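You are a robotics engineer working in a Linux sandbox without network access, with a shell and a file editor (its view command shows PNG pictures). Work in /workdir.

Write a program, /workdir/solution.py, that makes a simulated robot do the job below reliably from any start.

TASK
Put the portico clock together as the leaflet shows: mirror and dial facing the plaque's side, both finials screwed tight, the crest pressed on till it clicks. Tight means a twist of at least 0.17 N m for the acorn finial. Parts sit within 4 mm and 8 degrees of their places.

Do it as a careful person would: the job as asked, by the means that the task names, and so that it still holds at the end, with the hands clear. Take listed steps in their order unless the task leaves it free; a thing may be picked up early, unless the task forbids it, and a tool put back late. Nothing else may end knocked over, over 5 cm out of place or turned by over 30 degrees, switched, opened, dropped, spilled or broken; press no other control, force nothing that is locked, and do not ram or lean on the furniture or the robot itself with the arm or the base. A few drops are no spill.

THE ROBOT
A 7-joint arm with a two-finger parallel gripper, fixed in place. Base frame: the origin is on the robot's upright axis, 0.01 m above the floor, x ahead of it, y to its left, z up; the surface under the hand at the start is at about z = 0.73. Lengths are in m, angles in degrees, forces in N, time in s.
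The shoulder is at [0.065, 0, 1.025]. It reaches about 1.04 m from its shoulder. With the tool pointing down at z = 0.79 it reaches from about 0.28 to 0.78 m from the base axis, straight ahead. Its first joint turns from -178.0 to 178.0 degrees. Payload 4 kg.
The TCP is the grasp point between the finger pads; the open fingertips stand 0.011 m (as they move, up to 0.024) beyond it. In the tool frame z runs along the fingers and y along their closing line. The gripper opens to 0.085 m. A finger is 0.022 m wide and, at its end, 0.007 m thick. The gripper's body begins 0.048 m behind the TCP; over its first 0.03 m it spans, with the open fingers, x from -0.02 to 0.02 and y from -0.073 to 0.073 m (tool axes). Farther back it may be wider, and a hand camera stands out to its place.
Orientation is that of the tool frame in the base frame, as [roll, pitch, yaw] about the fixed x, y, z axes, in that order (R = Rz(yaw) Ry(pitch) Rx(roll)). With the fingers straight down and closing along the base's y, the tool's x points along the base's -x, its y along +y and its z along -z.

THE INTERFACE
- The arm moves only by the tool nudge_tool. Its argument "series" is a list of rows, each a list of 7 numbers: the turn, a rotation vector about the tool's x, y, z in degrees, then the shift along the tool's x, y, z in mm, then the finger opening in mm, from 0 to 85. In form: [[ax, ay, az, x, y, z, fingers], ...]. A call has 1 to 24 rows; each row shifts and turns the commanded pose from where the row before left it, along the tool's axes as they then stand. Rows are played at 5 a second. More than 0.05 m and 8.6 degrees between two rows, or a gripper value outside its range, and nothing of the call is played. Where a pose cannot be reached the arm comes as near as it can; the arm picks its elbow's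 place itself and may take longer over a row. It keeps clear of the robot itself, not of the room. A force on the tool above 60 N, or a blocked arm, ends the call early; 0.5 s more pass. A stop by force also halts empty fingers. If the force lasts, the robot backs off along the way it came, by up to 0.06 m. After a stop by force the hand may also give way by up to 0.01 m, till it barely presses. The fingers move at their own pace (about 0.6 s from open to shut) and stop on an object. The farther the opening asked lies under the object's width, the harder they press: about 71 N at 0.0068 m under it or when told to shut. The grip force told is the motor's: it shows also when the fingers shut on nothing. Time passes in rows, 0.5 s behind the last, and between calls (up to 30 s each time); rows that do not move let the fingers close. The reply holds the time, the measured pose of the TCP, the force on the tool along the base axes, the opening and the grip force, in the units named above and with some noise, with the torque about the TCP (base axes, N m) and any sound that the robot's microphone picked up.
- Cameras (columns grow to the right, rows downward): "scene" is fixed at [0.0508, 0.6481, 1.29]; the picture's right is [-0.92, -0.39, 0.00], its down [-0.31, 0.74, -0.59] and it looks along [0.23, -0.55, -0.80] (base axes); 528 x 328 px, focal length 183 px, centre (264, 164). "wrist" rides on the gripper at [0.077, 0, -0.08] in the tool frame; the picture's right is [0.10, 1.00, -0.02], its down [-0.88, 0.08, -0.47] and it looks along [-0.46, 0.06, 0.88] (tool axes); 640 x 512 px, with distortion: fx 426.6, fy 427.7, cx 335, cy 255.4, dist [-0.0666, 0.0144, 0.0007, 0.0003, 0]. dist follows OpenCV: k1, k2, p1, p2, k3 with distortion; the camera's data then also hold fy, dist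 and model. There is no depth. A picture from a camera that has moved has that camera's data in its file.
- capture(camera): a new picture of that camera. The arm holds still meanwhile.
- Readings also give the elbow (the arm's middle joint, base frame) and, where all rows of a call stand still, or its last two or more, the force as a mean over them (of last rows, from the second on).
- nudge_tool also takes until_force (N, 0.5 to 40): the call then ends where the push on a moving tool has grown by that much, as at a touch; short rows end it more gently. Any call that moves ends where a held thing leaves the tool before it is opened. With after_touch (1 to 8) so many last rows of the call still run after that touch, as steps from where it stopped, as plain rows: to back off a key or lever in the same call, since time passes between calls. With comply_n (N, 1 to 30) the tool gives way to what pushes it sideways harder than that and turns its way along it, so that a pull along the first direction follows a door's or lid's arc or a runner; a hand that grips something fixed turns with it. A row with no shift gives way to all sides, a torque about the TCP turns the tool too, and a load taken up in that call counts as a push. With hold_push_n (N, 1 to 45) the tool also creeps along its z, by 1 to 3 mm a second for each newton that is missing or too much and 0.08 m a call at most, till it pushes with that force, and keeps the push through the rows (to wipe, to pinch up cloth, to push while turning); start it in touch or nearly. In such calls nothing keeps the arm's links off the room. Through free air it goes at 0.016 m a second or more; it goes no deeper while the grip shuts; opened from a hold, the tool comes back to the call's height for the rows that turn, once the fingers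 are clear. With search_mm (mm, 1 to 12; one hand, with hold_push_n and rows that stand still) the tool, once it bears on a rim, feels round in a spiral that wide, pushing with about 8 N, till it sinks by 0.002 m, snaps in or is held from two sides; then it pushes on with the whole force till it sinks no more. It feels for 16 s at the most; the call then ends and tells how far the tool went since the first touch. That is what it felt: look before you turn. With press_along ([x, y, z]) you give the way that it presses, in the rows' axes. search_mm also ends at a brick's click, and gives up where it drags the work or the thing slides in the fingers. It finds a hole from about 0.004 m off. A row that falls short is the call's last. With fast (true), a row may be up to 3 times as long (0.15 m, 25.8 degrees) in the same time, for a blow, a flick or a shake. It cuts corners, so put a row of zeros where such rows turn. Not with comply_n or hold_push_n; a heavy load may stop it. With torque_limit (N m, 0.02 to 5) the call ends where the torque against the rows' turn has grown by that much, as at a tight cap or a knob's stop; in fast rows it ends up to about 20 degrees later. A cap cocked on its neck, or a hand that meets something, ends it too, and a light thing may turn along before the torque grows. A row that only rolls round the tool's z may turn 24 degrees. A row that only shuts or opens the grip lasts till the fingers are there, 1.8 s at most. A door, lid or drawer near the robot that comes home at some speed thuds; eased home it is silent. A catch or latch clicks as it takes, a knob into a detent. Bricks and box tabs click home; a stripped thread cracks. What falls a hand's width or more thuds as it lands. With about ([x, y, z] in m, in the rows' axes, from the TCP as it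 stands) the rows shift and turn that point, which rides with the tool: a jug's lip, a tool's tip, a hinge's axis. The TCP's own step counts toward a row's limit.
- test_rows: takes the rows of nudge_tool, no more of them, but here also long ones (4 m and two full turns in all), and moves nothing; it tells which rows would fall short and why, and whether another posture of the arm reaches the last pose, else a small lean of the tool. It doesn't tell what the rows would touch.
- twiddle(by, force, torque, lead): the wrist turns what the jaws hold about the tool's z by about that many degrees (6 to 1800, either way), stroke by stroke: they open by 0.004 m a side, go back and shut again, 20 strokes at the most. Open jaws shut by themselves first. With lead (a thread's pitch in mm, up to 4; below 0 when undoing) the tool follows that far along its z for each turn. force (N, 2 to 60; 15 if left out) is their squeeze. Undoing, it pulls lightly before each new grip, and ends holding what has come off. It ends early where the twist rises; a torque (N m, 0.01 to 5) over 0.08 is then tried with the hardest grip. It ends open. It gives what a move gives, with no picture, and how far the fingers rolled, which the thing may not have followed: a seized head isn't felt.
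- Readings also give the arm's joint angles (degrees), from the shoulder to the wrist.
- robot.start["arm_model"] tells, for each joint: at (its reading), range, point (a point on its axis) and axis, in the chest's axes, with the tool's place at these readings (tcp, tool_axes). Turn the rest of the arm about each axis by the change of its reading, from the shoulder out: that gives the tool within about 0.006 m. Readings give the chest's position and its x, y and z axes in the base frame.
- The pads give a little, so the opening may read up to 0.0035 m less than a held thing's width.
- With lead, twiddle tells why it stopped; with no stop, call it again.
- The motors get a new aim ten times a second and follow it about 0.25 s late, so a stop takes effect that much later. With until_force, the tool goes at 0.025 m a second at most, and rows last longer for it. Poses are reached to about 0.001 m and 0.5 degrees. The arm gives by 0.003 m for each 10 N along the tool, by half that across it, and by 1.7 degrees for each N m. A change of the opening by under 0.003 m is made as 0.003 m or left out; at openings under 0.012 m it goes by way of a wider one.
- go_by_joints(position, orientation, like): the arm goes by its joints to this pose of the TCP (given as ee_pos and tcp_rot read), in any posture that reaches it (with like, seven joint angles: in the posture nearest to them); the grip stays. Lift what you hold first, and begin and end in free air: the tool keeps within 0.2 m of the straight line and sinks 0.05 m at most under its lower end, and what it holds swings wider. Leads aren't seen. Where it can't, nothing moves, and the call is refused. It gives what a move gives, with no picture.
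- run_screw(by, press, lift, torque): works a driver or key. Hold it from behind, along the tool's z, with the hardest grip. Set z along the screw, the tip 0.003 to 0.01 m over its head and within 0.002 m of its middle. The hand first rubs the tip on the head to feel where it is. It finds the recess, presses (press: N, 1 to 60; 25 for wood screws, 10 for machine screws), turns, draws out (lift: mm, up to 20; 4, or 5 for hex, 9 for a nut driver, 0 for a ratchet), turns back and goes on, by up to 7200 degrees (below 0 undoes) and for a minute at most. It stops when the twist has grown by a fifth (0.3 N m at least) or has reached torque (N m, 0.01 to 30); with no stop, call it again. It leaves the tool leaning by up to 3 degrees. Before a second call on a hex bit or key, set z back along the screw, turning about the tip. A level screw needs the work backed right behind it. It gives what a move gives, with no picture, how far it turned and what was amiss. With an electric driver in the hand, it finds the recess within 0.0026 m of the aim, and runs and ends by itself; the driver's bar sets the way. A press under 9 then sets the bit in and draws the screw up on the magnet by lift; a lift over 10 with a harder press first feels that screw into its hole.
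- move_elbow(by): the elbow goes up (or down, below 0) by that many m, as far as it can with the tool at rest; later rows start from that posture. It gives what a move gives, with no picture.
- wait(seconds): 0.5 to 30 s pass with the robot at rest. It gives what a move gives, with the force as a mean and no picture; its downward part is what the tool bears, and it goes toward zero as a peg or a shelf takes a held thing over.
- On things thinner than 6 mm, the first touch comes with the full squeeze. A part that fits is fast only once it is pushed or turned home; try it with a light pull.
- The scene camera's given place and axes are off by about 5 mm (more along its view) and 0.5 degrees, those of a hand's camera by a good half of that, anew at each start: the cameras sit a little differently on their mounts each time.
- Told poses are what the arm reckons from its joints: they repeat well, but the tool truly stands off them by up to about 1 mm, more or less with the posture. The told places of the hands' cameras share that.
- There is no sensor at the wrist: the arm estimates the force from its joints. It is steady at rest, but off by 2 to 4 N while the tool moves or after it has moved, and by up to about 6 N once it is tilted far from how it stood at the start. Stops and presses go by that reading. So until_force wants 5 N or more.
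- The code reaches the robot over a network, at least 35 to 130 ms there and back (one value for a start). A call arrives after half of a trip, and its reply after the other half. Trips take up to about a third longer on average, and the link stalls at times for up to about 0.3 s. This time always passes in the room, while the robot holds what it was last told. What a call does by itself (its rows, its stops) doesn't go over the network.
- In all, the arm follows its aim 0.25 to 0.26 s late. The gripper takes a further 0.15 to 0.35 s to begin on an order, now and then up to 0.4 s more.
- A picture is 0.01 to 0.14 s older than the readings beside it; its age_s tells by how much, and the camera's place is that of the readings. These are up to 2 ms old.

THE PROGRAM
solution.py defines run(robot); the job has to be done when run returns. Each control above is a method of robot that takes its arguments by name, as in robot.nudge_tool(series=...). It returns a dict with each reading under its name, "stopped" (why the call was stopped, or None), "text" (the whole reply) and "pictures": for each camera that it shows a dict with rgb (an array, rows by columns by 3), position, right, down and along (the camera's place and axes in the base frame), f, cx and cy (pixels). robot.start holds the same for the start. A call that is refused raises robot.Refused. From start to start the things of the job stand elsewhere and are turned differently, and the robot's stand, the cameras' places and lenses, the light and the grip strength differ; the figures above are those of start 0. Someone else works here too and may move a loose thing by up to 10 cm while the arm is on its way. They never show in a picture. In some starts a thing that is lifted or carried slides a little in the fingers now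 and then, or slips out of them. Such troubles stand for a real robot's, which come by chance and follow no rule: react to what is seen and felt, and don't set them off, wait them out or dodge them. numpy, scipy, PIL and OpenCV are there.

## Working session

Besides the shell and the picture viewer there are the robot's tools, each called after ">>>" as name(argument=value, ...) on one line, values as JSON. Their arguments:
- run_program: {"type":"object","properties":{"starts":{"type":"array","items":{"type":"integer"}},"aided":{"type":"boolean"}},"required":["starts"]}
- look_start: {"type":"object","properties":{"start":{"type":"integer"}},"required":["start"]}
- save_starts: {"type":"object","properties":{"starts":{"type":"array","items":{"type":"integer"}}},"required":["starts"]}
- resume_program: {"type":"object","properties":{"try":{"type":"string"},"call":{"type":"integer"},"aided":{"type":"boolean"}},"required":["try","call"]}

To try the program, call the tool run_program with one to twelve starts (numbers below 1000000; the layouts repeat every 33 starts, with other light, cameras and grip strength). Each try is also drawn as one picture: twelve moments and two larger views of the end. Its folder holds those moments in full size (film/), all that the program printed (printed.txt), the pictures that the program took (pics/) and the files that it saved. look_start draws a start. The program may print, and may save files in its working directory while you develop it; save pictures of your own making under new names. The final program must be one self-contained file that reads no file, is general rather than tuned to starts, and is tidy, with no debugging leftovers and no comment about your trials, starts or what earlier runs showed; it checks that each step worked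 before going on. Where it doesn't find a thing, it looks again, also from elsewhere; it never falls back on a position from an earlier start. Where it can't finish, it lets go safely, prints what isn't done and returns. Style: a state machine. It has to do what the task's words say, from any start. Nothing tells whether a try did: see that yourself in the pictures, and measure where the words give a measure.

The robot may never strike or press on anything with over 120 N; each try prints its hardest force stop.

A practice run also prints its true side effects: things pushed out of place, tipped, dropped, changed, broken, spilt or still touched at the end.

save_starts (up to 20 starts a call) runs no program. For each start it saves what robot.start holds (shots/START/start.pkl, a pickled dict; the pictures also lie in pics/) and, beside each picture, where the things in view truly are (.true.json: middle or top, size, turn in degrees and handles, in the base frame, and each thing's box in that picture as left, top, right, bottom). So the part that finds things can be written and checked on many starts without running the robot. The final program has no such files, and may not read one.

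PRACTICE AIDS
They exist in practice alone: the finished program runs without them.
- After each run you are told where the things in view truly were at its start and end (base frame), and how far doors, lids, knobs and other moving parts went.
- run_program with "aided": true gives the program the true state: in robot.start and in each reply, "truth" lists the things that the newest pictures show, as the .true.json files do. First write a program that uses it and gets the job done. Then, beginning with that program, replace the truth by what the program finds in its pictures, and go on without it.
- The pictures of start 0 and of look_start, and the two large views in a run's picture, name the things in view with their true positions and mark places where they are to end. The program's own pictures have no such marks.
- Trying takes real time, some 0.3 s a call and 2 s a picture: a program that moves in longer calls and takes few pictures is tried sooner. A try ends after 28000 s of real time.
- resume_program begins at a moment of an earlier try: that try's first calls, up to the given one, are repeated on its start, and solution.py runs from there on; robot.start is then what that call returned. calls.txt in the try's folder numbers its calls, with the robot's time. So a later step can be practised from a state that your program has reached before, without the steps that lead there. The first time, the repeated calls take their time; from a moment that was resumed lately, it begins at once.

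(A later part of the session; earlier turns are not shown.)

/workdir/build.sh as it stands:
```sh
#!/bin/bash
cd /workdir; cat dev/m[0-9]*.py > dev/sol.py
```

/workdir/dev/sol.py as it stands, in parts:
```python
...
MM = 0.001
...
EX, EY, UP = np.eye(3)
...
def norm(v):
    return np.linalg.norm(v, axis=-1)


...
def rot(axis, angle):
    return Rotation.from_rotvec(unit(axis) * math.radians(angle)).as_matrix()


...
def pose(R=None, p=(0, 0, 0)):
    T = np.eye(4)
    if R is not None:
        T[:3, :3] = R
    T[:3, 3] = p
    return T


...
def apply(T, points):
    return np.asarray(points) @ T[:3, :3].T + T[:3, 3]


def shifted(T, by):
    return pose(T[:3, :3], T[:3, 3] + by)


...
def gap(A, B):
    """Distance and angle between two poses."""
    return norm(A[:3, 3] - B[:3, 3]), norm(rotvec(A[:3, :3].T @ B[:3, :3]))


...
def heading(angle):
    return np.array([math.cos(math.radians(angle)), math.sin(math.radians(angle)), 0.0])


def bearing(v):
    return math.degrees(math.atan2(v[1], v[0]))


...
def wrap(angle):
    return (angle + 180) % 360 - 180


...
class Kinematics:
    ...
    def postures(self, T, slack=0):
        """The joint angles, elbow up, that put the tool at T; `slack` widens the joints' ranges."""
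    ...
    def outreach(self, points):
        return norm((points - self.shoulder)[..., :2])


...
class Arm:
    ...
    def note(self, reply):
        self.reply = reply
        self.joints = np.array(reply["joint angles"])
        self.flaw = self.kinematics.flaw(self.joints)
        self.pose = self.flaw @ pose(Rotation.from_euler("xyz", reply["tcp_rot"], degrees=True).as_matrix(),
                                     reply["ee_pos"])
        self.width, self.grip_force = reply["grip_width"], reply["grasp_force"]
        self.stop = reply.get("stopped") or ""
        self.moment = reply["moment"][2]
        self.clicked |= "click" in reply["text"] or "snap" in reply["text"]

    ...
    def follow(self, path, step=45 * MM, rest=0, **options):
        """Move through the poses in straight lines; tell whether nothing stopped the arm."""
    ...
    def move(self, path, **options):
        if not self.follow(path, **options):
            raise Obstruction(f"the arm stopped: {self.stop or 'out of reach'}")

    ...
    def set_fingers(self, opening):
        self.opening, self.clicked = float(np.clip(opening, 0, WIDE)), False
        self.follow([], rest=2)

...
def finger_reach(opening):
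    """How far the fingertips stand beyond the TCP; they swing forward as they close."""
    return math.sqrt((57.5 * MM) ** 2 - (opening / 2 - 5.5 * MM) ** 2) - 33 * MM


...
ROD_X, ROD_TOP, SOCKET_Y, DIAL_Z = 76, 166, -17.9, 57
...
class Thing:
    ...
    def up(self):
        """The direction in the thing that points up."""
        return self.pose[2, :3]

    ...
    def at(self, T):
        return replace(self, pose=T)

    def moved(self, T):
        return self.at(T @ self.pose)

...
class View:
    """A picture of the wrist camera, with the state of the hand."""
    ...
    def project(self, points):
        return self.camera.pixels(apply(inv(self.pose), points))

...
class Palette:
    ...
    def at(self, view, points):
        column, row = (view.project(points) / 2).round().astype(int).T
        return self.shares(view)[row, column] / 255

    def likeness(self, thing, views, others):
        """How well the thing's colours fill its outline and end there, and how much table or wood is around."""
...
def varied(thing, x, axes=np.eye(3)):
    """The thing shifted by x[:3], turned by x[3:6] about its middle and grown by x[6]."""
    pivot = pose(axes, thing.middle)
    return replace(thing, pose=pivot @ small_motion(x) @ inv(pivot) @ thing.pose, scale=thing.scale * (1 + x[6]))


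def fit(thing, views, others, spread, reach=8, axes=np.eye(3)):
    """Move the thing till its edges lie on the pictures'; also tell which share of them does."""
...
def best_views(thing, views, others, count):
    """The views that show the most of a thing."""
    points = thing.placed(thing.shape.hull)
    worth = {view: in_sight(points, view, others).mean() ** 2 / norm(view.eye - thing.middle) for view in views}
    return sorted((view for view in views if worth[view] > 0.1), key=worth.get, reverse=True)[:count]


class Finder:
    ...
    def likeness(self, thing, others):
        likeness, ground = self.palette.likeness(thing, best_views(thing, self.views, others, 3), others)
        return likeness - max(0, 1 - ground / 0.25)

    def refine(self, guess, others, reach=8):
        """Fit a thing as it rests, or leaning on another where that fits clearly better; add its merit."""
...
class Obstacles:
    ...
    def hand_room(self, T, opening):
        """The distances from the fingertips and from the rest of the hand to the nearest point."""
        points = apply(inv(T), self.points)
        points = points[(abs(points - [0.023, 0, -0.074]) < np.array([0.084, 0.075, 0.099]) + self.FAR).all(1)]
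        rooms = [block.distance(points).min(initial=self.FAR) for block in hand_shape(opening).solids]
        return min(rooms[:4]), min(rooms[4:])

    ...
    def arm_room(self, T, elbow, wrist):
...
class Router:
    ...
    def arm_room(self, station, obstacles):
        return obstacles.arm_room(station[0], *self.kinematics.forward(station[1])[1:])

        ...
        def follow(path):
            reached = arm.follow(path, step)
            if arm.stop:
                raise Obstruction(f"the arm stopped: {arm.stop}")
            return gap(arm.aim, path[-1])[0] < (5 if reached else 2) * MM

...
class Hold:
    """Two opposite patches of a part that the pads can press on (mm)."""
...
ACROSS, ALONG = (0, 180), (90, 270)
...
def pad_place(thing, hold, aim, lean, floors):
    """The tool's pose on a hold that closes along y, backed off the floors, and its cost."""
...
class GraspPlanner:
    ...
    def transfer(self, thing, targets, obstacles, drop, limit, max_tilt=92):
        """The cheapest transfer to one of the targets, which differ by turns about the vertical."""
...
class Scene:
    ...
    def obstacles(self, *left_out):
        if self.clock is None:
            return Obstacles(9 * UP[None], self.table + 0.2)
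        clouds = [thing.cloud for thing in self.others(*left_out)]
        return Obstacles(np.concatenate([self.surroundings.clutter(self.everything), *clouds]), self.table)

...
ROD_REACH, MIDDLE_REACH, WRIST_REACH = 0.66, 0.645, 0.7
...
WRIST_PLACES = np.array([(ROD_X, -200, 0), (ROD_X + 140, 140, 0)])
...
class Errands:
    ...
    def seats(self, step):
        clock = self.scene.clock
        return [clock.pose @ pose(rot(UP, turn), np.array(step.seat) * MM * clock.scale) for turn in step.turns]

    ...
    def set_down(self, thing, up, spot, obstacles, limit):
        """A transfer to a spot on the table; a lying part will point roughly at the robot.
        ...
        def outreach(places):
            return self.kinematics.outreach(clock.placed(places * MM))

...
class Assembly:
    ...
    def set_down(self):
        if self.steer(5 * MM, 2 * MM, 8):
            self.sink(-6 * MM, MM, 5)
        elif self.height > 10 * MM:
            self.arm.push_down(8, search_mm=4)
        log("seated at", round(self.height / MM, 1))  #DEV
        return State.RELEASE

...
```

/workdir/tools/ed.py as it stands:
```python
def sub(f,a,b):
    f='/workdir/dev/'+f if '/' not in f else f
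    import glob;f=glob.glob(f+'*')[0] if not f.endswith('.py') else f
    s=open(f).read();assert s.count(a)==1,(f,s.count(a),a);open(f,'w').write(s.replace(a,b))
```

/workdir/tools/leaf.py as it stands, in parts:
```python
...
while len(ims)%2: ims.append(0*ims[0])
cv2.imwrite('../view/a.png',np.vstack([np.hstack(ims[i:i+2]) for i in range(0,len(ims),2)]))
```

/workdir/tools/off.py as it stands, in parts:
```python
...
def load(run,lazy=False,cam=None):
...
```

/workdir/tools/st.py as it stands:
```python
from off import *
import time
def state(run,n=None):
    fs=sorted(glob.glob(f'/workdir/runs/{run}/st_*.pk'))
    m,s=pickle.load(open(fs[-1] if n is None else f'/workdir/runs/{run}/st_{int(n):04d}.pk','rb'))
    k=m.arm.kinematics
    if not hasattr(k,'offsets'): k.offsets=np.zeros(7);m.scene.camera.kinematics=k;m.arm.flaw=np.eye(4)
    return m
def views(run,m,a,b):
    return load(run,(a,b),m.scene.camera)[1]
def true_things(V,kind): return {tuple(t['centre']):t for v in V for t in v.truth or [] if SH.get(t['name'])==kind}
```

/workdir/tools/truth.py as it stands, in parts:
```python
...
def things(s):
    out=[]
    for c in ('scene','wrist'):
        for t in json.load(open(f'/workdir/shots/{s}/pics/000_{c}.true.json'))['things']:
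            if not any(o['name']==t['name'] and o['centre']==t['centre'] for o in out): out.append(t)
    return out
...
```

```bash
cd /workdir && cat > exp.py <<'E'
def tr(tag):
    p=robot.r.capture(camera='wrist');t=[t for t in p['truth'] if t['name']=='clock mirror']
    v=View(p['pictures']['wrist'],scene.camera,arm.joints,arm.width)
    f,s=fit(scene.load.held.moved(arm.pose),[v],scene.everything,[MM,2*MM,MM,.05,.05,.02,0])
    print(tag,t and (t[0]['centre'],t[0]['tilt']),'fit',round(math.degrees(f.up[1]),1),arm.reply['contact_force'],round(arm.width*1e3,1),arm.grip_force)
    return t and t[0]['tilt']<20
W=m.transfer.grasp.width
m.set_down();T0=arm.aim
for a in (-1.5,-2.5,-0.75,0,1,2):
    P=scene.load.held.moved(T0).pose
    T=P@pose(rot(EX,a))@inv(P)@T0
    arm.move([shifted(T,6*MM*UP)],step=2*MM);arm.follow([shifted(T,-4*MM*UP)],step=MM,until_force=5)
    tr(f'{a} held');arm.set_fingers(WIDE)
    if not tr('  open'): break
    arm.move([T0],step=2*MM);arm.set_fingers(W-SQUEEZE);arm.move([shifted(T0,6*MM*UP)],step=2*MM)
E
sed -n '/^def finger_reach/,/^$/p;/^def hand_shape/,/^$/p' dev/m20*.py; grep -n "ROD_TOP\b.*=\|\"mirror\": Shape\|\"mirror\":" dev/m22*.py | head
```

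```text
def finger_reach(opening):
    """How far the fingertips stand beyond the TCP; they swing forward as they close."""
    return math.sqrt((57.5 * MM) ** 2 - (opening / 2 - 5.5 * MM) ** 2) - 33 * MM

def hand_shape(opening):
    inner, tip = opening / 2 / MM, finger_reach(opening) / MM
    fingers = [Block("hand", half, sorted((side * inner, side * (inner + thick))), span)
               for half, thick, span in ((11, 7.5, (tip - 39, tip)), (11, 16, (tip - 39, tip - 14)),
                                         (20, 32, (-60, tip - 39)))
               for side in (1, -1)]
    body = [(20, 73, (-95, -48)), (38, 43, (-172, -66)), ((-61, -35), 19, (-120, -75))]
    cameras = [((30, 106), 22, (-135, -68)), ((30, 91), 49, (-172, -132))]
    return Shape(*fingers, *[Block("hand", *ranges) for ranges in body + cameras])

10:ROD_X, ROD_TOP, SOCKET_Y, DIAL_Z = 76, 166, -17.9, 57
19:    "mirror": Shape(Block("brown", 40, 3, (0, 108)), Block("glass", 36, (-3.1, -3.1), (16, 104))),
62:         "drum": tipped(0, 90, -90, sideways=(58, 90, 120)), "mirror": tipped(0, 90, -90, sideways=(90,))}
```

>>> resume_program(try="026_start164", call=131, aided=true)

```text
start 164: the program ran to its end; ended at 296 s after 15 calls; force stops 0; side effects: none; picture: runs/029_start164/film.png
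truly, at the start (base frame, m): clock plinth middle [0.529, 0.489, 0.815], turned -41.0 degrees; round column base middle [0.313, 0.434, 0.742], turned -143.0 degrees; alabaster column middle [0.515, 0.703, 0.773], turned -160.0 degrees; square capital middle [0.239, 0.584, 0.742], turned 37.0 degrees; round column base middle [0.771, 0.23, 0.742], turned -15.0 degrees; alabaster column middle [0.648, 0.182, 0.773], turned 49.0 degrees; square capital middle [0.675, 0.238, 0.742], turned -36.0 degrees; clock bridge middle [0.509, 0.374, 0.747], turned 139.0 degrees; clock mirror middle [0.316, 0.727, 0.802], turned 142.0 degrees; blue urn middle [0.227, 0.637, 0.762], turned -59.0 degrees; clock drum middle [0.757, 0.45, 0.786], turned 31.0 degrees; acorn finial middle [0.168, 0.7, 0.745], turned -28.0 degrees; acorn finial middle [0.608, 0.136, 0.745], turned 68.0 degrees; pine cone crest middle [0.622, 0.257, 0.744], turned 178.0 degrees; bridge rest middle [0.442, 0.321, 0.741], turned -65.0 degrees; movement holder middle [0.826, 0.383, 0.749], turned 11.0 degrees
truly, at the end (base frame, m): clock plinth middle [0.502, 0.461, 0.815], turned -44.0 degrees; round column base middle [0.313, 0.431, 0.742], turned -143.0 degrees; alabaster column middle [0.515, 0.703, 0.773], turned -160.0 degrees; square capital middle [0.239, 0.584, 0.742], turned 37.0 degrees; round column base middle [0.771, 0.23, 0.742], turned -15.0 degrees; clock bridge middle [0.11, 0.592, 0.747], turned -95.0 degrees; clock mirror middle [0.305, 0.501, 0.745], turned 156.0 degrees; clock drum middle [0.757, 0.45, 0.786], turned 31.0 degrees; acorn finial middle [0.168, 0.7, 0.745], turned -28.0 degrees; mirror holder middle [0.347, 0.704, 0.752], turned -38.0 degrees; bridge rest middle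 [0.442, 0.321, 0.741], turned -65.0 degrees; leaflet middle [0.73, 0.743, 0.867], turned -47.0 degrees
-1.5 held ([0.33, 0.551, 0.787], 1) fit -1.0 [0.6, 0.9, 0.8] 77.5 52.6
  open ([0.33, 0.552, 0.787], 0) fit 0.7 [0.6, 0.7, 0.7] 85.1 0.1
-2.5 held ([0.33, 0.551, 0.787], 2) fit -2.0 [0.0, -0.6, 0.6] 77.5 53.2
  open ([0.305, 0.501, 0.745], 82) fit -1.8 [0.0, -0.7, 0.5] 85.1 0.1
```

```bash
cd /workdir/tools; cat > t1.py <<'E'
from st import *
m=state('026_start164',119);sc=m.scene;er=m.errands;th=[p for p in sc.parts if p.kind=='mirror'][0];step=m.todo[0];ob=sc.obstacles(th);k=er.kinematics
S=er.seats(step)[0];h=HOLDS['mirror'][1]
for aim in (96,104):
  for lean in range(-90,91,10):
    T,c=pad_place(th,h,(0,aim),lean,[])
    if T is None: continue
    o=[]
    for flip in (0,180):
        G=S@pose(rot(UP,90))@T@pose(rot(UP,flip));qs=k.postures(G)
        o.append(f"{np.round(np.array([min(min(ob.hand_room(shifted(G,z*UP),WIDE)) for z in (0,.015,.03)),min(min(ob.hand_room(shifted(G,-z*G[:3,2]),WIDE)) for z in (0.015,.03,.05))])/MM)} {qs and round(min(map(k.strain,qs)),1)} {qs and qs[0].round()[3:]} {qs and round(er.planner.router.arm_room((G,qs[0]),ob)/MM)}")
    print(aim,lean,round(c,1),'front' if (inv(S)@G)[1,2]>0 else 'back',*o)
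E
python3 t1.py | sed 's/\. */ /g'
```

```text
96 -90 4 2 front [2 2 ] [] [] [] [ 8 12 ] 1 0 [119 -1 -99 -0 ] 30
96 -80 4 2 front [ 4 12 ] [] [] [] [ 4 12 ] 0 8 [122 -1 -84 -0 ] 30
96 -70 4 2 front [-1 12 ] [] [] [] [-1 12 ] 0 8 [122 -1 -65 0 ] 30
96 -60 4 1 front [-2 8 ] [] [] [] [-2 8 ] 0 6 [119 -1 -44 0 ] 30
96 -50 4 1 front [-4 5 ] [] [] [] [-4 5 ] 0 6 [112 -2 -24 1 ] 30
96 -40 4 1 front [-4 3 ] [] [] [] [-4 3 ] 0 7 [104 -10 -3 9 ] 30
96 -30 4 2 front [-4 3 ] [] [] [] [-4 3 ] 0 0 [93 1 17 -2 ] 30
96 -20 4 2 front [-4 3 ] [] [] [] [-4 3 ] 0 0 [80 0 36 -1 ] 30
96 -10 4 2 front [-4 6 ] [] [] [] [-4 6 ] 0 0 [66 0 55 -1 ] 30
96 0 4 2 front [-2 9 ] [] [] [] [-2 9 ] 0 0 [48 0 75 -1 ] 30
96 10 4 2 back [ 3 13 ] [] [] [] [ 3 13 ] [] [] []
96 20 4 2 back [ 9 20 ] [] [] [] [ 9 20 ] [] [] []
96 30 4 2 back [16 23 ] [] [] [] [16 23 ] [] [] []
96 40 4 1 back [19 26 ] [] [] [] [19 26 ] [] [] []
96 50 4 1 back [21 27 ] [] [] [] [21 16 ] [] [] []
96 60 4 1 back [21 29 ] [] [] [] [21 6 ] [] [] []
96 70 4 2 back [22 21 ] [] [] [] [22 3 ] [] [] []
96 80 4 2 back [23 18 ] [] [] [] [23 9 ] [] [] []
96 90 4 2 back [23 20 ] [] [] [] [23 20 ] [] [] []
104 -90 4 2 front [ 8 10 ] [] [] [] [ 8 12 ] 1 0 [120 -1 -99 -0 ] 30
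104 -80 4 2 front [ 4 12 ] [] [] [] [ 4 12 ] 0 8 [123 -1 -83 -0 ] 30
104 -70 4 2 front [-0 12 ] [] [] [] [-0 12 ] 0 8 [122 -1 -64 0 ] 30
104 -60 4 2 front [-2 12 ] [] [] [] [-2 12 ] 0 6 [119 -1 -43 0 ] 30
104 -50 4 2 front [-4 10 ] [] [] [] [-4 10 ] 0 6 [112 -2 -22 1 ] 30
104 -40 4 2 front [-4 9 ] 1 5 [ 103 -16 -2 -165 ] 30 [-4 9 ] 0 7 [103 -16 -2 15 ] 30
104 -30 4 2 front [-4 9 ] [] [] [] [-4 9 ] 0 0 [93 1 18 -2 ] 30
104 -20 4 2 front [-4 11 ] [] [] [] [-4 11 ] 0 0 [80 0 37 -1 ] 30
104 -10 4 3 front [-2 12 ] [] [] [] [-2 12 ] 0 0 [65 0 56 -1 ] 30
104 0 4 3 front [ 2 14 ] [] [] [] [ 2 14 ] 0 0 [47 0 76 -1 ] 30
104 10 4 3 back [ 6 17 ] [] [] [] [ 6 17 ] [] [] []
104 20 4 2 back [12 20 ] [] [] [] [12 20 ] [] [] []
104 30 4 2 back [17 23 ] [] [] [] [17 23 ] [] [] []
104 40 4 2 back [19 26 ] [] [] [] [19 26 ] [] [] []
104 50 4 2 back [21 27 ] [] [] [] [21 15 ] [] [] []
104 60 4 2 back [21 29 ] [] [] [] [21 6 ] [] [] []
104 70 4 2 back [22 22 ] [] [] [] [22 4 ] [] [] []
104 80 4 2 back [23 18 ] [] [] [] [23 9 ] [] [] []
104 90 4 2 back [23 20 ] [] [] [] [23 20 ] [] [] []
```

```bash
cd /workdir/tools && cat > t1.py <<'E'
from st import *
m=state('026_start163',82);V=views('026_start163',m,83,130)
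v=max(V,key=lambda v:v.rgb[400:,:].mean());print(v.call,v.reading['grip_width'])
w=v.reading['grip_width'];im=cv2.resize(np.uint8(255*(v.rgb[...,::-1]/255)**.6),None,fx=2,fy=2);tip=finger_reach(w)
for side in (1,-1):
  for back in range(0,61,10):
    for t in range(0,41,8):
        p=v.project(apply(v.tool,[13*MM,side*(w/2+t*MM),tip-back*MM]))*2
        cv2.circle(im,tuple(int(x) for x in p),2,(0,255,255),-1)
    cv2.putText(im,str(back),tuple(int(x) for x in p),0,.5,(0,0,255))
cv2.imwrite('../view/a.png',im[480:])
E
python3 t1.py
```

```text
84 0.0136
```

View /workdir/view/a.png

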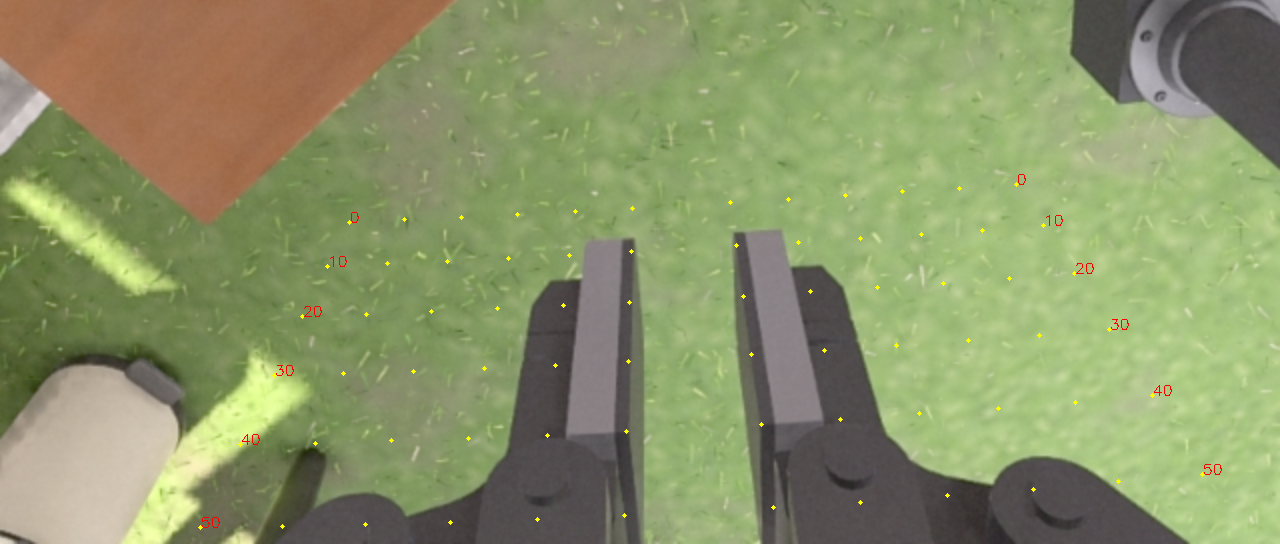

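```bash
cd /workdir/tools && cat truth.py | head -12; cat > t1.py <<'E'
from st import *
from truth import things
sh=np.array([.065,0,0])
for s in range(40):
    T=things(s);T=T if isinstance(T,list) else list(T.values())
    mi=[t for t in T if t['name']=='clock mirror'];p=[t for t in T if t['name']=='clock plinth']
    if not mi or not p: print(s,'?');continue
    f=lambda t:(round(float(norm((t['centre']-sh)[:2])),2),int(wrap(t['yaw']-90-bearing(sh-t['centre']))))
    if f(mi[0])[0]>.68: print(s,'mirror',f(mi[0]),'plinth',f(p[0]))
E
python3 t1.py
```

```text
import json,sys,pickle
def things(s):
    out=[]
    for c in ('scene','wrist'):
        for t in json.load(open(f'/workdir/shots/{s}/pics/000_{c}.true.json'))['things']:
            if not any(o['name']==t['name'] and o['centre']==t['centre'] for o in out): out.append(t)
    return out
if __name__=='__main__':
    for s in sys.argv[1:]:
        d=pickle.load(open(f'/workdir/shots/{s}/start.pkl','rb'))
        print('==',s,d['ee_pos'],d['tcp_rot'],d['pictures']['scene']['position'],d['pictures']['scene']['f'],d['pictures']['scene']['rgb'].shape,d['pictures']['wrist']['f'],d['pictures']['wrist']['rgb'].shape)
        for t in things(s): print('  ',{k:v for k,v in t.items() if k!='box'}.values().__repr__()[12:])
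1 mirror (0.7, 164) plinth (0.56, 34)
2 mirror (0.69, 164) plinth (0.69, -82)
5 mirror (0.74, 109) plinth (0.62, -96)
6 mirror (0.69, -178) plinth (0.67, -141)
8 mirror (0.83, 166) plinth (0.64, -74)
9 mirror (0.7, 171) plinth (0.59, 22)
14 mirror (0.69, 173) plinth (0.54, -14)
15 mirror (0.74, 167) plinth (0.59, 86)
21 mirror (0.71, -28) plinth (0.61, -89)
23 mirror (0.76, 151) plinth (0.55, 21)
25 mirror (0.69, 135) plinth (0.57, 77)
26 mirror (0.69, 140) plinth (0.56, -42)
27 mirror (0.74, 163) plinth (0.57, -23)
28 mirror (0.77, -165) plinth (0.53, 171)
32 mirror (0.77, 161) plinth (0.67, 2)
34 mirror (0.7, 164) plinth (0.56, 34)
35 mirror (0.69, 164) plinth (0.69, -82)
38 mirror (0.74, 109) plinth (0.62, -96)
39 mirror (0.69, -178) plinth (0.67, -141)
```

```bash
cd /workdir && cat > tools/e1.py <<'E'
from ed import sub
sub('m20','''                                         (20, 32, (-60, tip - 39)))''','''                                         (20, 16, (-60, tip - 39)), (19, 32, (-60, tip - 45)))''')
sub('m50','return min(rooms[:4]), min(rooms[4:])','return min(rooms[:4]), min(rooms[4:])')
sub('m52','''Hold(80, (0, 108), 3, ALONG, ((0, 96),), cost=4)]''','''Hold(80, (0, 108), 3, ALONG, ((0, 96), (0, 104), (0, 84)), cost=4)]''')
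sub('m64','''WRIST_PLACES = np.array([(ROD_X, -200, 0), (ROD_X + 140, 140, 0)])
''','''WRIST_PLACES = np.array([(ROD_X, -200, 0), (ROD_X + 140, 140, 0)])
# A far mirror is reached only with a leaning hand, which then has its wrist here, behind the slot.
MIRROR_WRIST_PLACE = np.array([0, 105, 0])
''')
sub('m64','''        wrist = max(outreach(WRIST_PLACES * [side, 1, 1]).min() for side in (1, -1))
''','''        wrist = max(outreach(WRIST_PLACES * [side, 1, 1]).min() for side in (1, -1))
        if any(part.kind == "mirror" and self.kinematics.outreach(part.middle) > WRIST_REACH for part in self.scene.parts):
            wrist = max(wrist, outreach(MIRROR_WRIST_PLACE))
''')
E
cd tools && python3 e1.py; cd ..; ./build.sh; grep -n "hand_shape" dev/m*.py | cut -c1-170; sed -n '/^class Volume/,$p' dev/m36*.py; cat dev/m32*.py
```

```text
dev/m20_shapes.py:200:def hand_shape(opening):
dev/m30_camera.py:91:        self.fingers = Shape(*hand_shape(opening).solids[:6])
dev/m50_route.py:36:        rooms = [block.distance(points).min(initial=self.FAR) for block in hand_shape(opening).solids]
dev/m50_route.py:42:        lows = [np.minimum(s.low * up, s.high * up).sum() + T[2, 3] - self.table for s in hand_shape(opening).solids]
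class Volume(Grid):
    """For each cell, how well the pictures agree that it has each paint."""

    def __init__(self, palette, views, low, high, known):
        super().__init__(low, high, 4 * MM)
        mixing, images = np.array(list(LOOKS.values())).T, []
        screens = [part for thing in known for part in (thing, *thing.mounted) if part.kind not in DECKS]
        for view in views:
            image = np.uint8(np.dstack([palette.shares(view) @ mixing, 255 * ~view.finger_mask[::2, ::2]]))
            images.append(image * ~view.covered_by(screens)[::2, ::2, None])
        self.cells = np.zeros((len(LOOKS), *self.size[::-1]), np.uint8)
        for layer, laid in enumerate(self.layers(views, images)):
            sums = np.sum(laid, axis=0, dtype=np.float32)
            self.cells[:, layer] = np.moveaxis(sums[..., :-1] * (255 / (sums[..., -1:] + 60)), -1, 0)
        self.vacant = np.ones(self.size[::-1], bool)

    def claim(self, thing):
        for offset in itertools.product((-self.cell, 0, self.cell), repeat=3):
            self.vacant[self.index(thing.cloud + offset - self.cell * UP)] = False

    @staticmethod
    def probes(thing):
        """Points within and around a thing, their paints and their weights; the first one is central."""
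        points, normals, paints = thing.shape.skin
        random = np.random.default_rng(0)
        odds = (normals @ thing.pose[2, :3] + 0.5).clip(0) * (paints != "glass")
        areas = {paint: odds[paints == paint].sum() + 1 for paint in LOOKS}
        main = max(areas, key=areas.get)
        odds /= np.sqrt([areas[paint] for paint in paints])
        chosen = random.choice(len(points), 150, p=odds / odds.sum())
        chosen = chosen[np.argsort(norm(points[chosen] - points[chosen].mean(0)) + (paints[chosen] != main))]
        outer = thing.placed(points + 6 * MM * normals)[paints == main]
        outer = random.choice(outer[~thing.hides(outer - UP, thing.middle + 99 * UP)], 120)
        return (np.r_[thing.placed(points - MM * normals)[chosen], outer],
                [list(LOOKS).index(paint) for paint in [*paints[chosen], *[main] * 60, *["ground"] * 60]],
                np.repeat([1 / 150, -0.5 / 60, 0.3 / 60], [150, 60, 60]) / 255)

    def places(self, thing, level, region, count):
        """The likeliest places of a thing that rests, tilted as it is, at a level within a region."""
        points, paints, weights = self.probes(thing)
        height = level + points[0, 2] - thing.bottom
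        layer = self.index(height * UP)[0]
        painted = ndimage.uniform_filter(self.cells[paints[0], layer] * self.vacant[layer], int(thing.radius / 0.008))
        rows, columns = np.nonzero((painted > 60) & self.area(region))
        strides, found = np.cumprod([1, *self.size]), []
        turnless = thing.kind in ROUND and abs(thing.pose[2, 2]) > 0.99
        for turn in [0] if turnless else range(0, 360, 5 if thing.radius > 0.05 else 15):
            offsets = np.c_[np.round((points - points[0]) @ rot(UP, turn).T / self.cell), paints].astype(int) @ strides
            seeds = np.c_[columns, rows, 0 * rows + layer]
            for every, most in ((6, 60 * count), (1, 10 * count)):
                scores = self.cells.take((seeds @ strides[:3])[:, None] + offsets[::every], mode="clip") @ weights[::every]
                best = np.argsort(-scores)[:most]
                seeds, scores = seeds[best], scores[best]
            found += [(score, turn, (*spot[:2], height)) for score, spot in zip(scores, self.low + seeds * self.cell)]
        places = {}
        for score, turn, spot in sorted(found, reverse=True):
            if score > 0.25 and len(places) < count and all(math.dist(spot, other) > 18 * MM for other in places):
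                places[spot] = thing.at(pose(rot(UP, turn), spot) @ shifted(thing.pose, -points[0]))
        return list(places.values())


def overlap(a, b, share=0.12):
    """Whether two things reach well into each other, further than the mirror does into its slot."""
    apart = norm(a.middle - b.middle)
    if a.kind == b.kind and apart < 12 * MM:
        return True
    share += 0.15 * ({a.kind, b.kind} == {"mirror", "mirror holder"})
    return apart < a.radius + b.radius and max(
        np.mean(a.distance(b.core) < 0), np.mean(b.distance(a.core) < 0)) > share


def touch(a, b, within=3 * MM):
    return norm(a.middle - b.middle) < a.radius + b.radius and b.distance(a.cloud).min() < within


def best_views(thing, views, others, count):
    """The views that show the most of a thing."""
    points = thing.placed(thing.shape.hull)
    worth = {view: in_sight(points, view, others).mean() ** 2 / norm(view.eye - thing.middle) for view in views}
    return sorted((view for view in views if worth[view] > 0.1), key=worth.get, reverse=True)[:count]


class Finder:
    """Finds things in a set of views."""

    def __init__(self, palette, views, hints=()):
        self.palette, self.views, self.hints = palette, views, hints

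    def likeness(self, thing, others):
        likeness, ground = self.palette.likeness(thing, best_views(thing, self.views, others, 3), others)
        return likeness - max(0, 1 - ground / 0.25)

    def refine(self, guess, others, reach=8):
        """Fit a thing as it rests, or leaning on another where that fits clearly better; add its merit."""
        views = best_views(guess, self.views, others, 4)
        growth, rise = 0.02 * (guess.kind not in RESTS), 5 * MM * (guess.kind == "plinth")
        thing, support = fit(guess, views, others, [5 * MM, 5 * MM, rise, 0, 0, 0.2, growth], reach)
        for up in RESTS.get(guess.kind, ()):
            if 3 < angle_between(up, guess.up) < 25:
                other = fit(thing.rested(up, thing.bottom), views, others, [5 * MM, 5 * MM, 0, 0, 0, 0.2, 0], reach)
                thing, support = max((thing, support), other, key=lambda fitted: fitted[1])
        rolls = guess.kind == "drum" and abs(guess.up[0]) > 0.5
        if rolls or guess.kind == "bridge" or (guess.kind in RESTS and any(touch(thing, other) for other in others)):
            leaning, better = fit(thing, views, others, [5 * MM] * 3 + [0.2] * 3 + [0], reach)
            if better > support + 0.05 and (guess.kind == "bridge" or angle_between(leaning.pose[2, :3], thing.pose[2, :3]) > 6):
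                thing, support = leaning, better - 0.05
        return thing, (support + self.likeness(thing, others)) / 2

    def propped(self, thing, others):
        """Fit a small part at any tilt, as when it has fallen against another thing; add its merit."""
        views = best_views(thing, self.views, others, 3)
        turns = Rotation.from_quat(np.random.default_rng(0).normal(size=(60, 4))).as_rotvec()
        thing, support = max((fit(varied(thing, [0, 0, 0, *turn, 0]), views, others, [5 * MM] * 3 + [0.3] * 3 + [0])
                              for turn in turns), key=lambda fitted: fitted[1] - norm(fitted[0].middle - thing.middle) / 0.1)
        return thing, (support + self.likeness(thing, others) - 0.15) / 2 * any(touch(thing, other) for other in others)

    def rolled(self, drum, others, levels):
        """Fit the drum at any turn about its dial's axis, which its outline hardly shows; add its merit."""
        views, hub = best_views(drum, self.views, others, 3), pose(None, DIAL_Z * drum.scale * MM * UP)
        free = [5 * MM] * 3 + [0.2] * 3 + [0]
        drum, _ = fit(drum, views, others, free, 16)
        drum, _ = max((fit(drum.at(drum.pose @ hub @ pose(rot(EY, turn)) @ inv(hub)), views, others, free)
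                       for turn in range(0, 360, 10)), key=lambda fitted: fitted[1])
        up, level = min(itertools.product(tipped(0, 90, -90), levels),
                        key=lambda rest: angle_between(rest[0], drum.up) + abs(rest[1] - drum.bottom))
        resting = angle_between(up, drum.up) < 5 and abs(level - drum.bottom) < 5 * MM
        drum, merit = self.refine(drum.rested(up, level) if resting else drum, others)
        return drum, merit - 0.04 * (not resting)

    def faced(self, mirror, others):
        """The mirror with its pane on the right side: that face is brighter than its own rim."""
        x, z = (axis.ravel() for axis in np.meshgrid(np.linspace(-38, 38, 9), np.linspace(26, 106, 9)))
        rim, votes = (abs(x) > 37) | (z > 105), 0
        for view in best_views(mirror, self.views, others, 8):
            side = unit(view.eye - mirror.middle) @ mirror.pose[:3, 1]
            points = mirror.placed(np.c_[x, 0 * x + math.copysign(3, side), z] * MM)
            seen = in_sight(points, view, others)
            if seen.mean() > 0.5 and seen[rim].any():
                light = np.log(sample(np.float32(view.rgb), view.project(points)[None])[0, :, 1] + 8)
                votes += side ** 3 * (0.17 - np.median(light[seen & ~rim]) + np.percentile(light[seen & rim], 30))
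        return mirror if votes >= 0 else self.refine(mirror.at(mirror.pose @ pose(rot(UP, 180))), others)[0]

    def candidates(self, kind, scale, volume, supports, known, count):
        """Fitted things of one kind, with their merits."""
        guesses = {hint: 0 for hint in self.hints if hint.kind == kind}
        shape = next((hint.shape for hint in guesses), None)
        for (rank, up), (level, region) in itertools.product(enumerate(RESTS.get(kind, [UP])), supports):
            for place in volume.places(Thing(kind, pose(turning(up, UP)), scale, shape), level, region, count + 2):
                for turn in (0,) if kind in (*ROUND, "capital", "bridge") and abs(up[2]) > 0.99 else (0, math.pi):
                    guesses[varied(place, [0, 0, 0, 0, 0, turn, 0])] = 0.07 * (rank > 0)
        ranks = {guess: self.likeness(guess, known) - rarity for guess, rarity in guesses.items()
                 if not any(overlap(guess, thing, 0.3) for thing in known)}
        ranks = {guess: rank for guess, rank in ranks.items() if rank > 0.1}
        found = []
        for _ in range(min(len(ranks), count + 4)):
            guess = max(ranks, key=ranks.get)
            ranks = {other: rank - 0.15 * (norm(other.middle - guess.middle) < 18 * MM)
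                     for other, rank in ranks.items() if other is not guess}
            thing, merit = self.refine(guess, known, 16 if guess.radius > 0.05 else 8)
            strayed = min((gap(thing.pose, hint.pose)[0] for hint in self.hints if hint.kind == kind), default=0)
            found.append((thing, merit - guesses[guess] - 0.2 * min(strayed, 0.15) * (kind == "mirror")))
        best, merit = max(found, key=lambda option: option[1], default=(None, 0))
        if shape and 0.25 < merit < 0.55 and best.radius < 0.035 and any(touch(best, other, 8 * MM) for other in known):
            found.append(self.propped(best, known))
        if kind == "drum" and merit > 0.25:
            found.append(self.rolled(best, known, [level for level, _ in supports]))
        return found

    def find(self, kinds, scale, volume, table, region, known):
        """Things of these kinds (a kind may be named twice) on the table or on the known things."""
        kinds, things = list(kinds), list(known)
        for thing in things:
            volume.claim(thing)
        for group in LOOK_ALIKES:
            supports = [(table + level, region) for level in LEVELS.get(group[0], (0,))]
            if group[0] in RESTS:
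                supports += [(deck.pose[2, 3] + DECKS[deck.kind] * deck.scale, deck.middle + (deck.cloud - deck.middle) * 1.2)
                             for thing in things for deck in (thing, *thing.mounted) if deck.kind in DECKS]
            count = sum(kind in group for kind in kinds) + 1
            options = [option for kind in group if kind in kinds
                       for option in self.candidates(kind, scale, volume, supports, things, count)]
            for thing, merit in sorted(options, key=lambda option: -option[1]):
                TRACE.append((thing, merit, 0, 0))  #DEV
                if merit > 0.4 and thing.kind in kinds and not any(overlap(thing, other) for other in things):
                    kinds.remove(thing.kind)
                    things.append(self.faced(thing, things) if thing.kind == "mirror" else thing)
                    volume.claim(thing)
        return things[len(known):]


TRACE = []  #DEV
# ------------------------------------------------------------------------------------------------
# Colours
# ------------------------------------------------------------------------------------------------
# Mean and spread of log(red / green), log(green / blue) and log(green), against the grey fingers.
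PAINTS = {
    "dark": ((0.0, -0.07, 0.1), (0.04, 0.05, 0.35)),
    "pale": ((0.07, 0.02, 1.0), (0.07, 0.06, 0.3)),
    "brass": ((0.29, 0.85, 0.6), (0.12, 0.22, 0.5)),
    "wood": ((0.22, 0.31, 0.7), (0.05, 0.09, 0.3)),
    "blue": ((-0.15, -0.75, 0.1), (0.22, 0.2, 0.3)),
    "brown": ((0.32, 0.21, -0.3), (0.08, 0.13, 0.25)),
    "grass": ((-0.3, 0.65, 0.5), (0.12, 0.2, 0.35)),
}
CHANNELS = (*PAINTS, "table")
# What each paint may pass for in a picture.
LOOKS = {paint: np.float32([also.get(channel, channel == paint) for channel in CHANNELS]) for paint, also in {
    "dark": {"pale": 0.4}, "pale": {"dark": 0.4}, "brass": {"wood": 0.6}, "wood": {"brass": 0.6, "brown": 0.4},
    "ground": {"table": 1, "wood": 1, "brown": 0.7}, "blue": {}, "brown": {"dark": 0.3}, "glass": {channel: 0.5 for channel in CHANNELS if channel != "brown"},
}.items()}


class Palette:
    """Tells the paints apart in the light of this start."""

    def __init__(self, views):
        core = np.ones((41, 41), np.uint8)
        fingers = [view.rgb[cv2.erode(np.uint8(view.finger_mask), core) > 0] for view in views]
        self.grey = np.median(np.concatenate(fingers), axis=0)
        tones = np.concatenate([self.tones(view.rgb[~view.finger_mask][::37]) for view in views])
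        reddish = tones[:, 0] > 0.18  # as the table's wood is, unlike the leaflet and the lawn
        counts, *edges = np.histogram2d(*tones[:, :2].T, bins=75, range=[(-1.5, 1.5)] * 2, weights=0.1 + reddish)
        peak = np.unravel_index(ndimage.gaussian_filter(counts, 1).argmax(), counts.shape)
        common = tones[norm((tones[:, :2] - [edge[i] + 0.02 for edge, i in zip(edges, peak)]) / (0.12, 0.2)) < 1]
        self.paints = [*PAINTS.values(), (np.median(common, axis=0), (0.06, max(0.05, common[:, 1].std()), 0.25))]

    def tones(self, rgb):
        tones = np.log((rgb + 8.0) / (self.grey + 8)) @ [[1, 0, 0], [-1, 1, 1], [0, -1, 0]]
        glaring = rgb[..., 0] > 235
        tones[glaring, 0] = np.maximum(tones[glaring, 0], 0.25 * tones[glaring, 1])
        return np.float32(tones.clip([-0.6, -1, -3], [1.4, 1.05, 3]))

    @functools.lru_cache(24)
    def shares(self, view):
        """How likely each paint is (0 to 255), for every second pixel."""
        tones = self.tones(cv2.pyrDown(view.rgb))
        odds = np.stack([(1 + (((tones - np.float32(mean)) / np.float32(spread)) ** 2).sum(-1) / 7) ** -5
                         / np.prod(spread) for mean, spread in self.paints], -1)
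        shares = np.uint8(255 * odds / (odds.sum(-1, keepdims=True) + 0.3))
        shares[view.finger_mask[::2, ::2]] = 0
        return shares

    def at(self, view, points):
        column, row = (view.project(points) / 2).round().astype(int).T
        return self.shares(view)[row, column] / 255

    def likeness(self, thing, views, others):
        """How well the thing's colours fill its outline and end there, and how much table or wood is around."""
        points, normals, paints = thing.shape.skin
        halo = points + 6 * MM * normals
        inside, outside = np.zeros((2, len(points), len(CHANNELS) + 1))
        for view in views:
            eye = thing.local(view.eye)
            facing = thing.shape.facing(eye) * in_sight(thing.placed(points), view, others)
            beside = (paints != "glass") & in_sight(thing.placed(halo), view, others)
            beside[beside] = ~thing.shape.hides(2 * halo[beside] - eye, eye)
            for sums, spots, weight in ((inside, points, facing), (outside, halo, beside * 1.0)):
                sums[weight > 0, :-1] += weight[weight > 0, None] * self.at(view, thing.placed(spots[weight > 0]))
                sums[:, -1] += weight
        total = 0
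        for paint in set(paints):
            within, around = inside[paints == paint].sum(0), outside[paints == paint].sum(0)
            total += np.maximum(within - around * within[-1] / (around[-1] + 1), 0)[:-1] @ LOOKS[paint]
        ground = (outside[:, :-1] @ LOOKS["ground"]).sum() / (outside[:, -1].sum() + 1)
        return total / (inside[:, -1].sum() + 1e-9), ground
```

```bash
cd /workdir/tools && sed -i 's/solids\[:6\])/solids[:8])/' ../dev/m30_camera.py && ../build.sh && cat dr.py && python3 dr.py 026_start164 218 219 232 mirror
```

```text
from st import *
import sol
run,n,a,b,kind=sys.argv[1],*map(int,sys.argv[2:5]),sys.argv[5]
m=state(run,n);sc=m.scene;V=views(run,m,a,b)
ts=list(true_things(V,kind).values());print(ts)
th=[t for t in sc.things if t.kind==kind]
t=ts[-1];g=Thing(kind,pose(rot(UP,t['yaw']),(*t['centre'][:2],t['foot_top_z'][0])),sc.clock.scale)
known=[x for x in sc.everything if x.kind!=kind];F=Finder(sc.palette,V)
for h in [g]+th:
    r,mer=F.refine(h,known);print(round(h.tilt),round(r.tilt),round(mer,2),round(F.likeness(r,known),2),(r.middle-g.middle)/MM,(r.bottom-sc.table)/MM)
bv=best_views(g,V,known,3)
ims=[crop(v,[g],400,draw=False) for v in bv];ims2=[crop(v,th[:1] or [g],400,centre=g.middle) for v in bv]
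cv2.imwrite('../view/a.png',np.vstack([np.hstack(ims),np.hstack(ims2)]))
sol.TRACE.clear();sc.find([kind],V,known,around(g.middle,.17))
for x,mer,_,_ in sol.TRACE: print('  ',x.kind,(x.middle-g.middle)/MM,round(bearing(x.pose[:3,0])),round(x.tilt),round(mer,2))
[{'name': 'clock mirror', 'centre': [0.272, 0.552, 0.747], 'size': [0.078, 0.006, 0.105], 'yaw': 87.0, 'tilt': 84, 'foot_top_z': [0.734, 0.76]}]
0 0 0.18 0.27 [0.44 0.68 0.  ] -0.7823836930849204
0 0 0.16 0.19 [55.5  -4.47  0.78] -1.1102230246251565e-13
   mirror [-162.12   98.47  -49.52] 80 104 0.3
   mirror [  2.86   0.14 -48.6 ] 86 90 0.3
   mirror [  4.62  -3.63 -33.6 ] 84 90 0.25
   mirror [168.85 -93.85  30.83] -42 0 0.24
   mirror [-161.48   86.36  -48.2 ] 94 105 0.22
   mirror [  5.32   7.43 -48.6 ] 84 90 0.22
```

View /workdir/view/a.png

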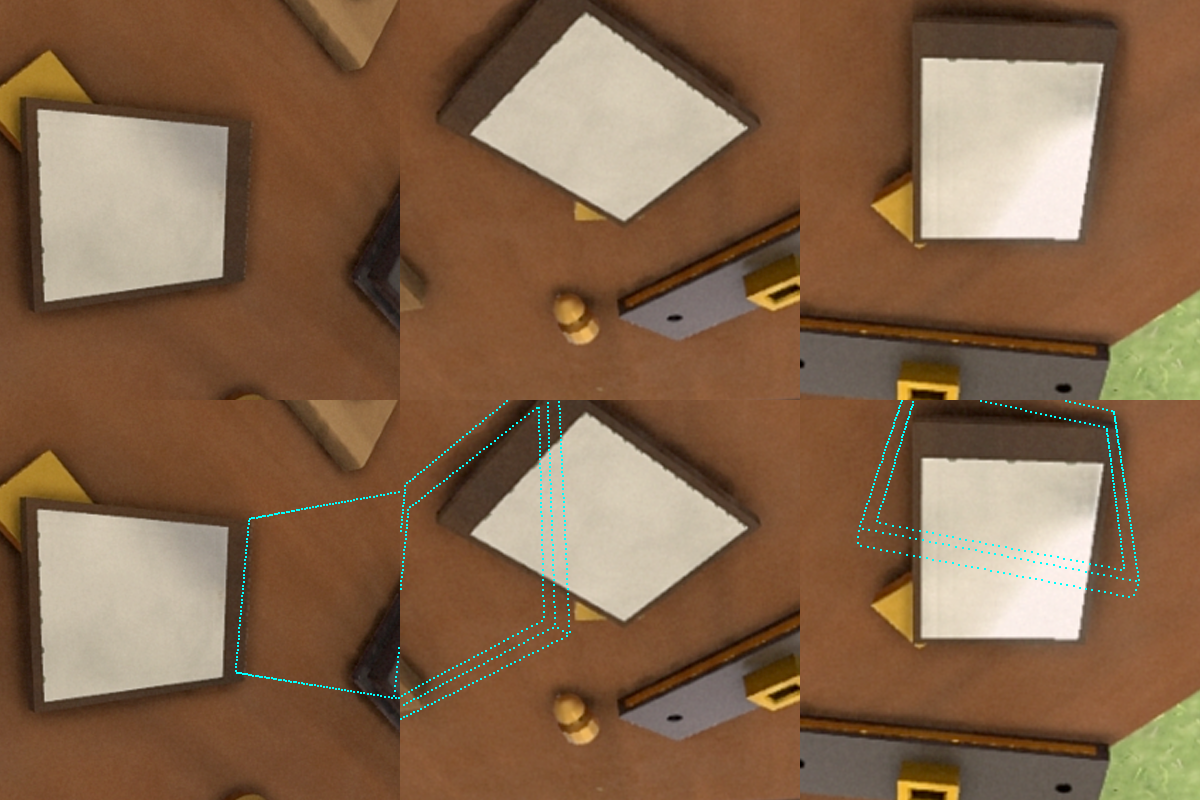

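```bash
cd /workdir && cat > tools/e1.py <<'E'
from ed import sub
sub('m36','''    def rolled(self, drum''','''    def raised(self, thing, others):
        """Fit a flat part with any side raised, as when it lies partly on another thing; add its merit."""
        views, fits = best_views(thing, self.views, others, 3), []
        for turn, side, slope in itertools.product((0, math.pi), range(0, 360, 45), (0.15, 0.45)):
            guess = varied(varied(thing, [0, 0, 0, 0, 0, turn, 0]), [0, 0, 0, *slope * heading(side), 0])
            guess = guess.moved(pose(None, (thing.bottom - guess.bottom) * UP))
            fits.append(fit(guess, views, others, [5 * MM] * 3 + [0.2] * 3 + [0], 16))
        thing, support = max(fits, key=lambda fitted: fitted[1])
        return thing, (support + self.likeness(thing, others) - 0.08) / 2

    def rolled(self, drum''')
sub('m36','''            strayed = min((gap(thing.pose, hint.pose)[0] for hint in self.hints if hint.kind == kind), default=0)
            found.append((thing, merit - guesses[guess] - 0.2 * min(strayed, 0.15) * (kind == "mirror")))
        best, merit = max(found, key=lambda option: option[1], default=(None, 0))
''','''            found.append((thing, merit - guesses[guess]))
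        found.sort(key=lambda option: -option[1])
        best, merit = found[0] if found else (None, 0)
        if kind in ("mirror", "bridge") and merit < 0.5:
            found += [self.raised(thing, known) for thing, merit in found[:3] if merit > 0.2]
''')
sub('m36','''        return mirror if votes >= 0 else self.refine(mirror.at(mirror.pose @ pose(rot(UP, 180))), others)[0]
''','''        if votes < 0:
            mirror, _ = self.refine(mirror.at(mirror.pose @ pose(rot(UP, 180))), others)
        before = next((hint for hint in self.hints if hint.kind == "mirror"), None)
        if before and mirror.up[1] > 0.7:  # face down, its ends look alike: the foot is the one nearer to where it was
            other = varied(mirror, [0, 0, 0, *math.pi * mirror.pose[:3, 1], 0])
            return min(mirror, other, key=lambda option: gap(option.pose, before.pose)[0])
        return mirror
''')
E
cd tools && python3 e1.py; ../build.sh; sed -n '/^def varied/,/^$/p' ../dev/m3*.py; time python3 dr.py 026_start164 218 219 232 mirror | head -7;  python3 dr.py 026_start164 154 155 161 mirror | head -6; sed -n '/^class Thing/,$p' ../dev/m22*.py | grep -A14 "def rested"
```

```text
def varied(thing, x, axes=np.eye(3)):
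    """The thing shifted by x[:3], turned by x[3:6] about its middle and grown by x[6]."""
    pivot = pose(axes, thing.middle)
    return replace(thing, pose=pivot @ small_motion(x) @ inv(pivot) @ thing.pose, scale=thing.scale * (1 + x[6]))

[{'name': 'clock mirror', 'centre': [0.272, 0.552, 0.747], 'size': [0.078, 0.006, 0.105], 'yaw': 87.0, 'tilt': 84, 'foot_top_z': [0.734, 0.76]}]
0 0 0.18 0.27 [0.44 0.68 0.  ] -0.7823836930849204
0 0 0.16 0.19 [55.5  -4.47  0.78] -1.1102230246251565e-13
   mirror [ -0.33  -1.49 -38.84] 86 85 0.49
   mirror [ -0.33  -1.56 -38.75] 86 85 0.48
   mirror [-215.88   98.59  -79.83] 90 138 0.44
   mirror [-162.12   98.47  -49.52] 80 104 0.3
[{'name': 'clock mirror', 'centre': [0.339, 0.595, 0.745], 'size': [0.078, 0.006, 0.105], 'yaw': 151.0, 'tilt': 81, 'foot_top_z': [0.734, 0.756]}]
0 0 0.04 0.03 [-0.61  0.72 -0.  ] -0.7823836930850314
81 90 0.26 0.27 [  3.04  -2.9  -49.27] -0.6734911892523066
   mirror [ -0.06  -1.05 -40.99] 151 82 0.47
   mirror [ -0.06  -1.05 -41.  ] 151 82 0.42
   mirror [27.34 33.12 15.28] -53 0 0.22
    def rested(self, up, level):
        """The thing tipped about its middle till `up` points up, and put on a level."""
        tipped_over = self.moved(pose(turning(self.pose[:3, :3] @ up, UP), self.middle) @ pose(None, -self.middle))
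        return tipped_over.moved(pose(None, (level - tipped_over.bottom) * UP))

    def with_part(self, kind, seat):
        shape = self.shape.joined(SHAPES[kind], pose(seat[:3, :3], seat[:3, 3] / self.scale))
        return replace(self, shape=shape, seats=(*self.seats, (kind, seat)))

    def placed(self, points):
        return apply(self.pose, np.asarray(points) * self.scale)

    def local(self, points):
        return apply(inv(self.pose), points) / self.scale

real	0m12.093s
user	0m12.246s
sys	0m0.056s
```

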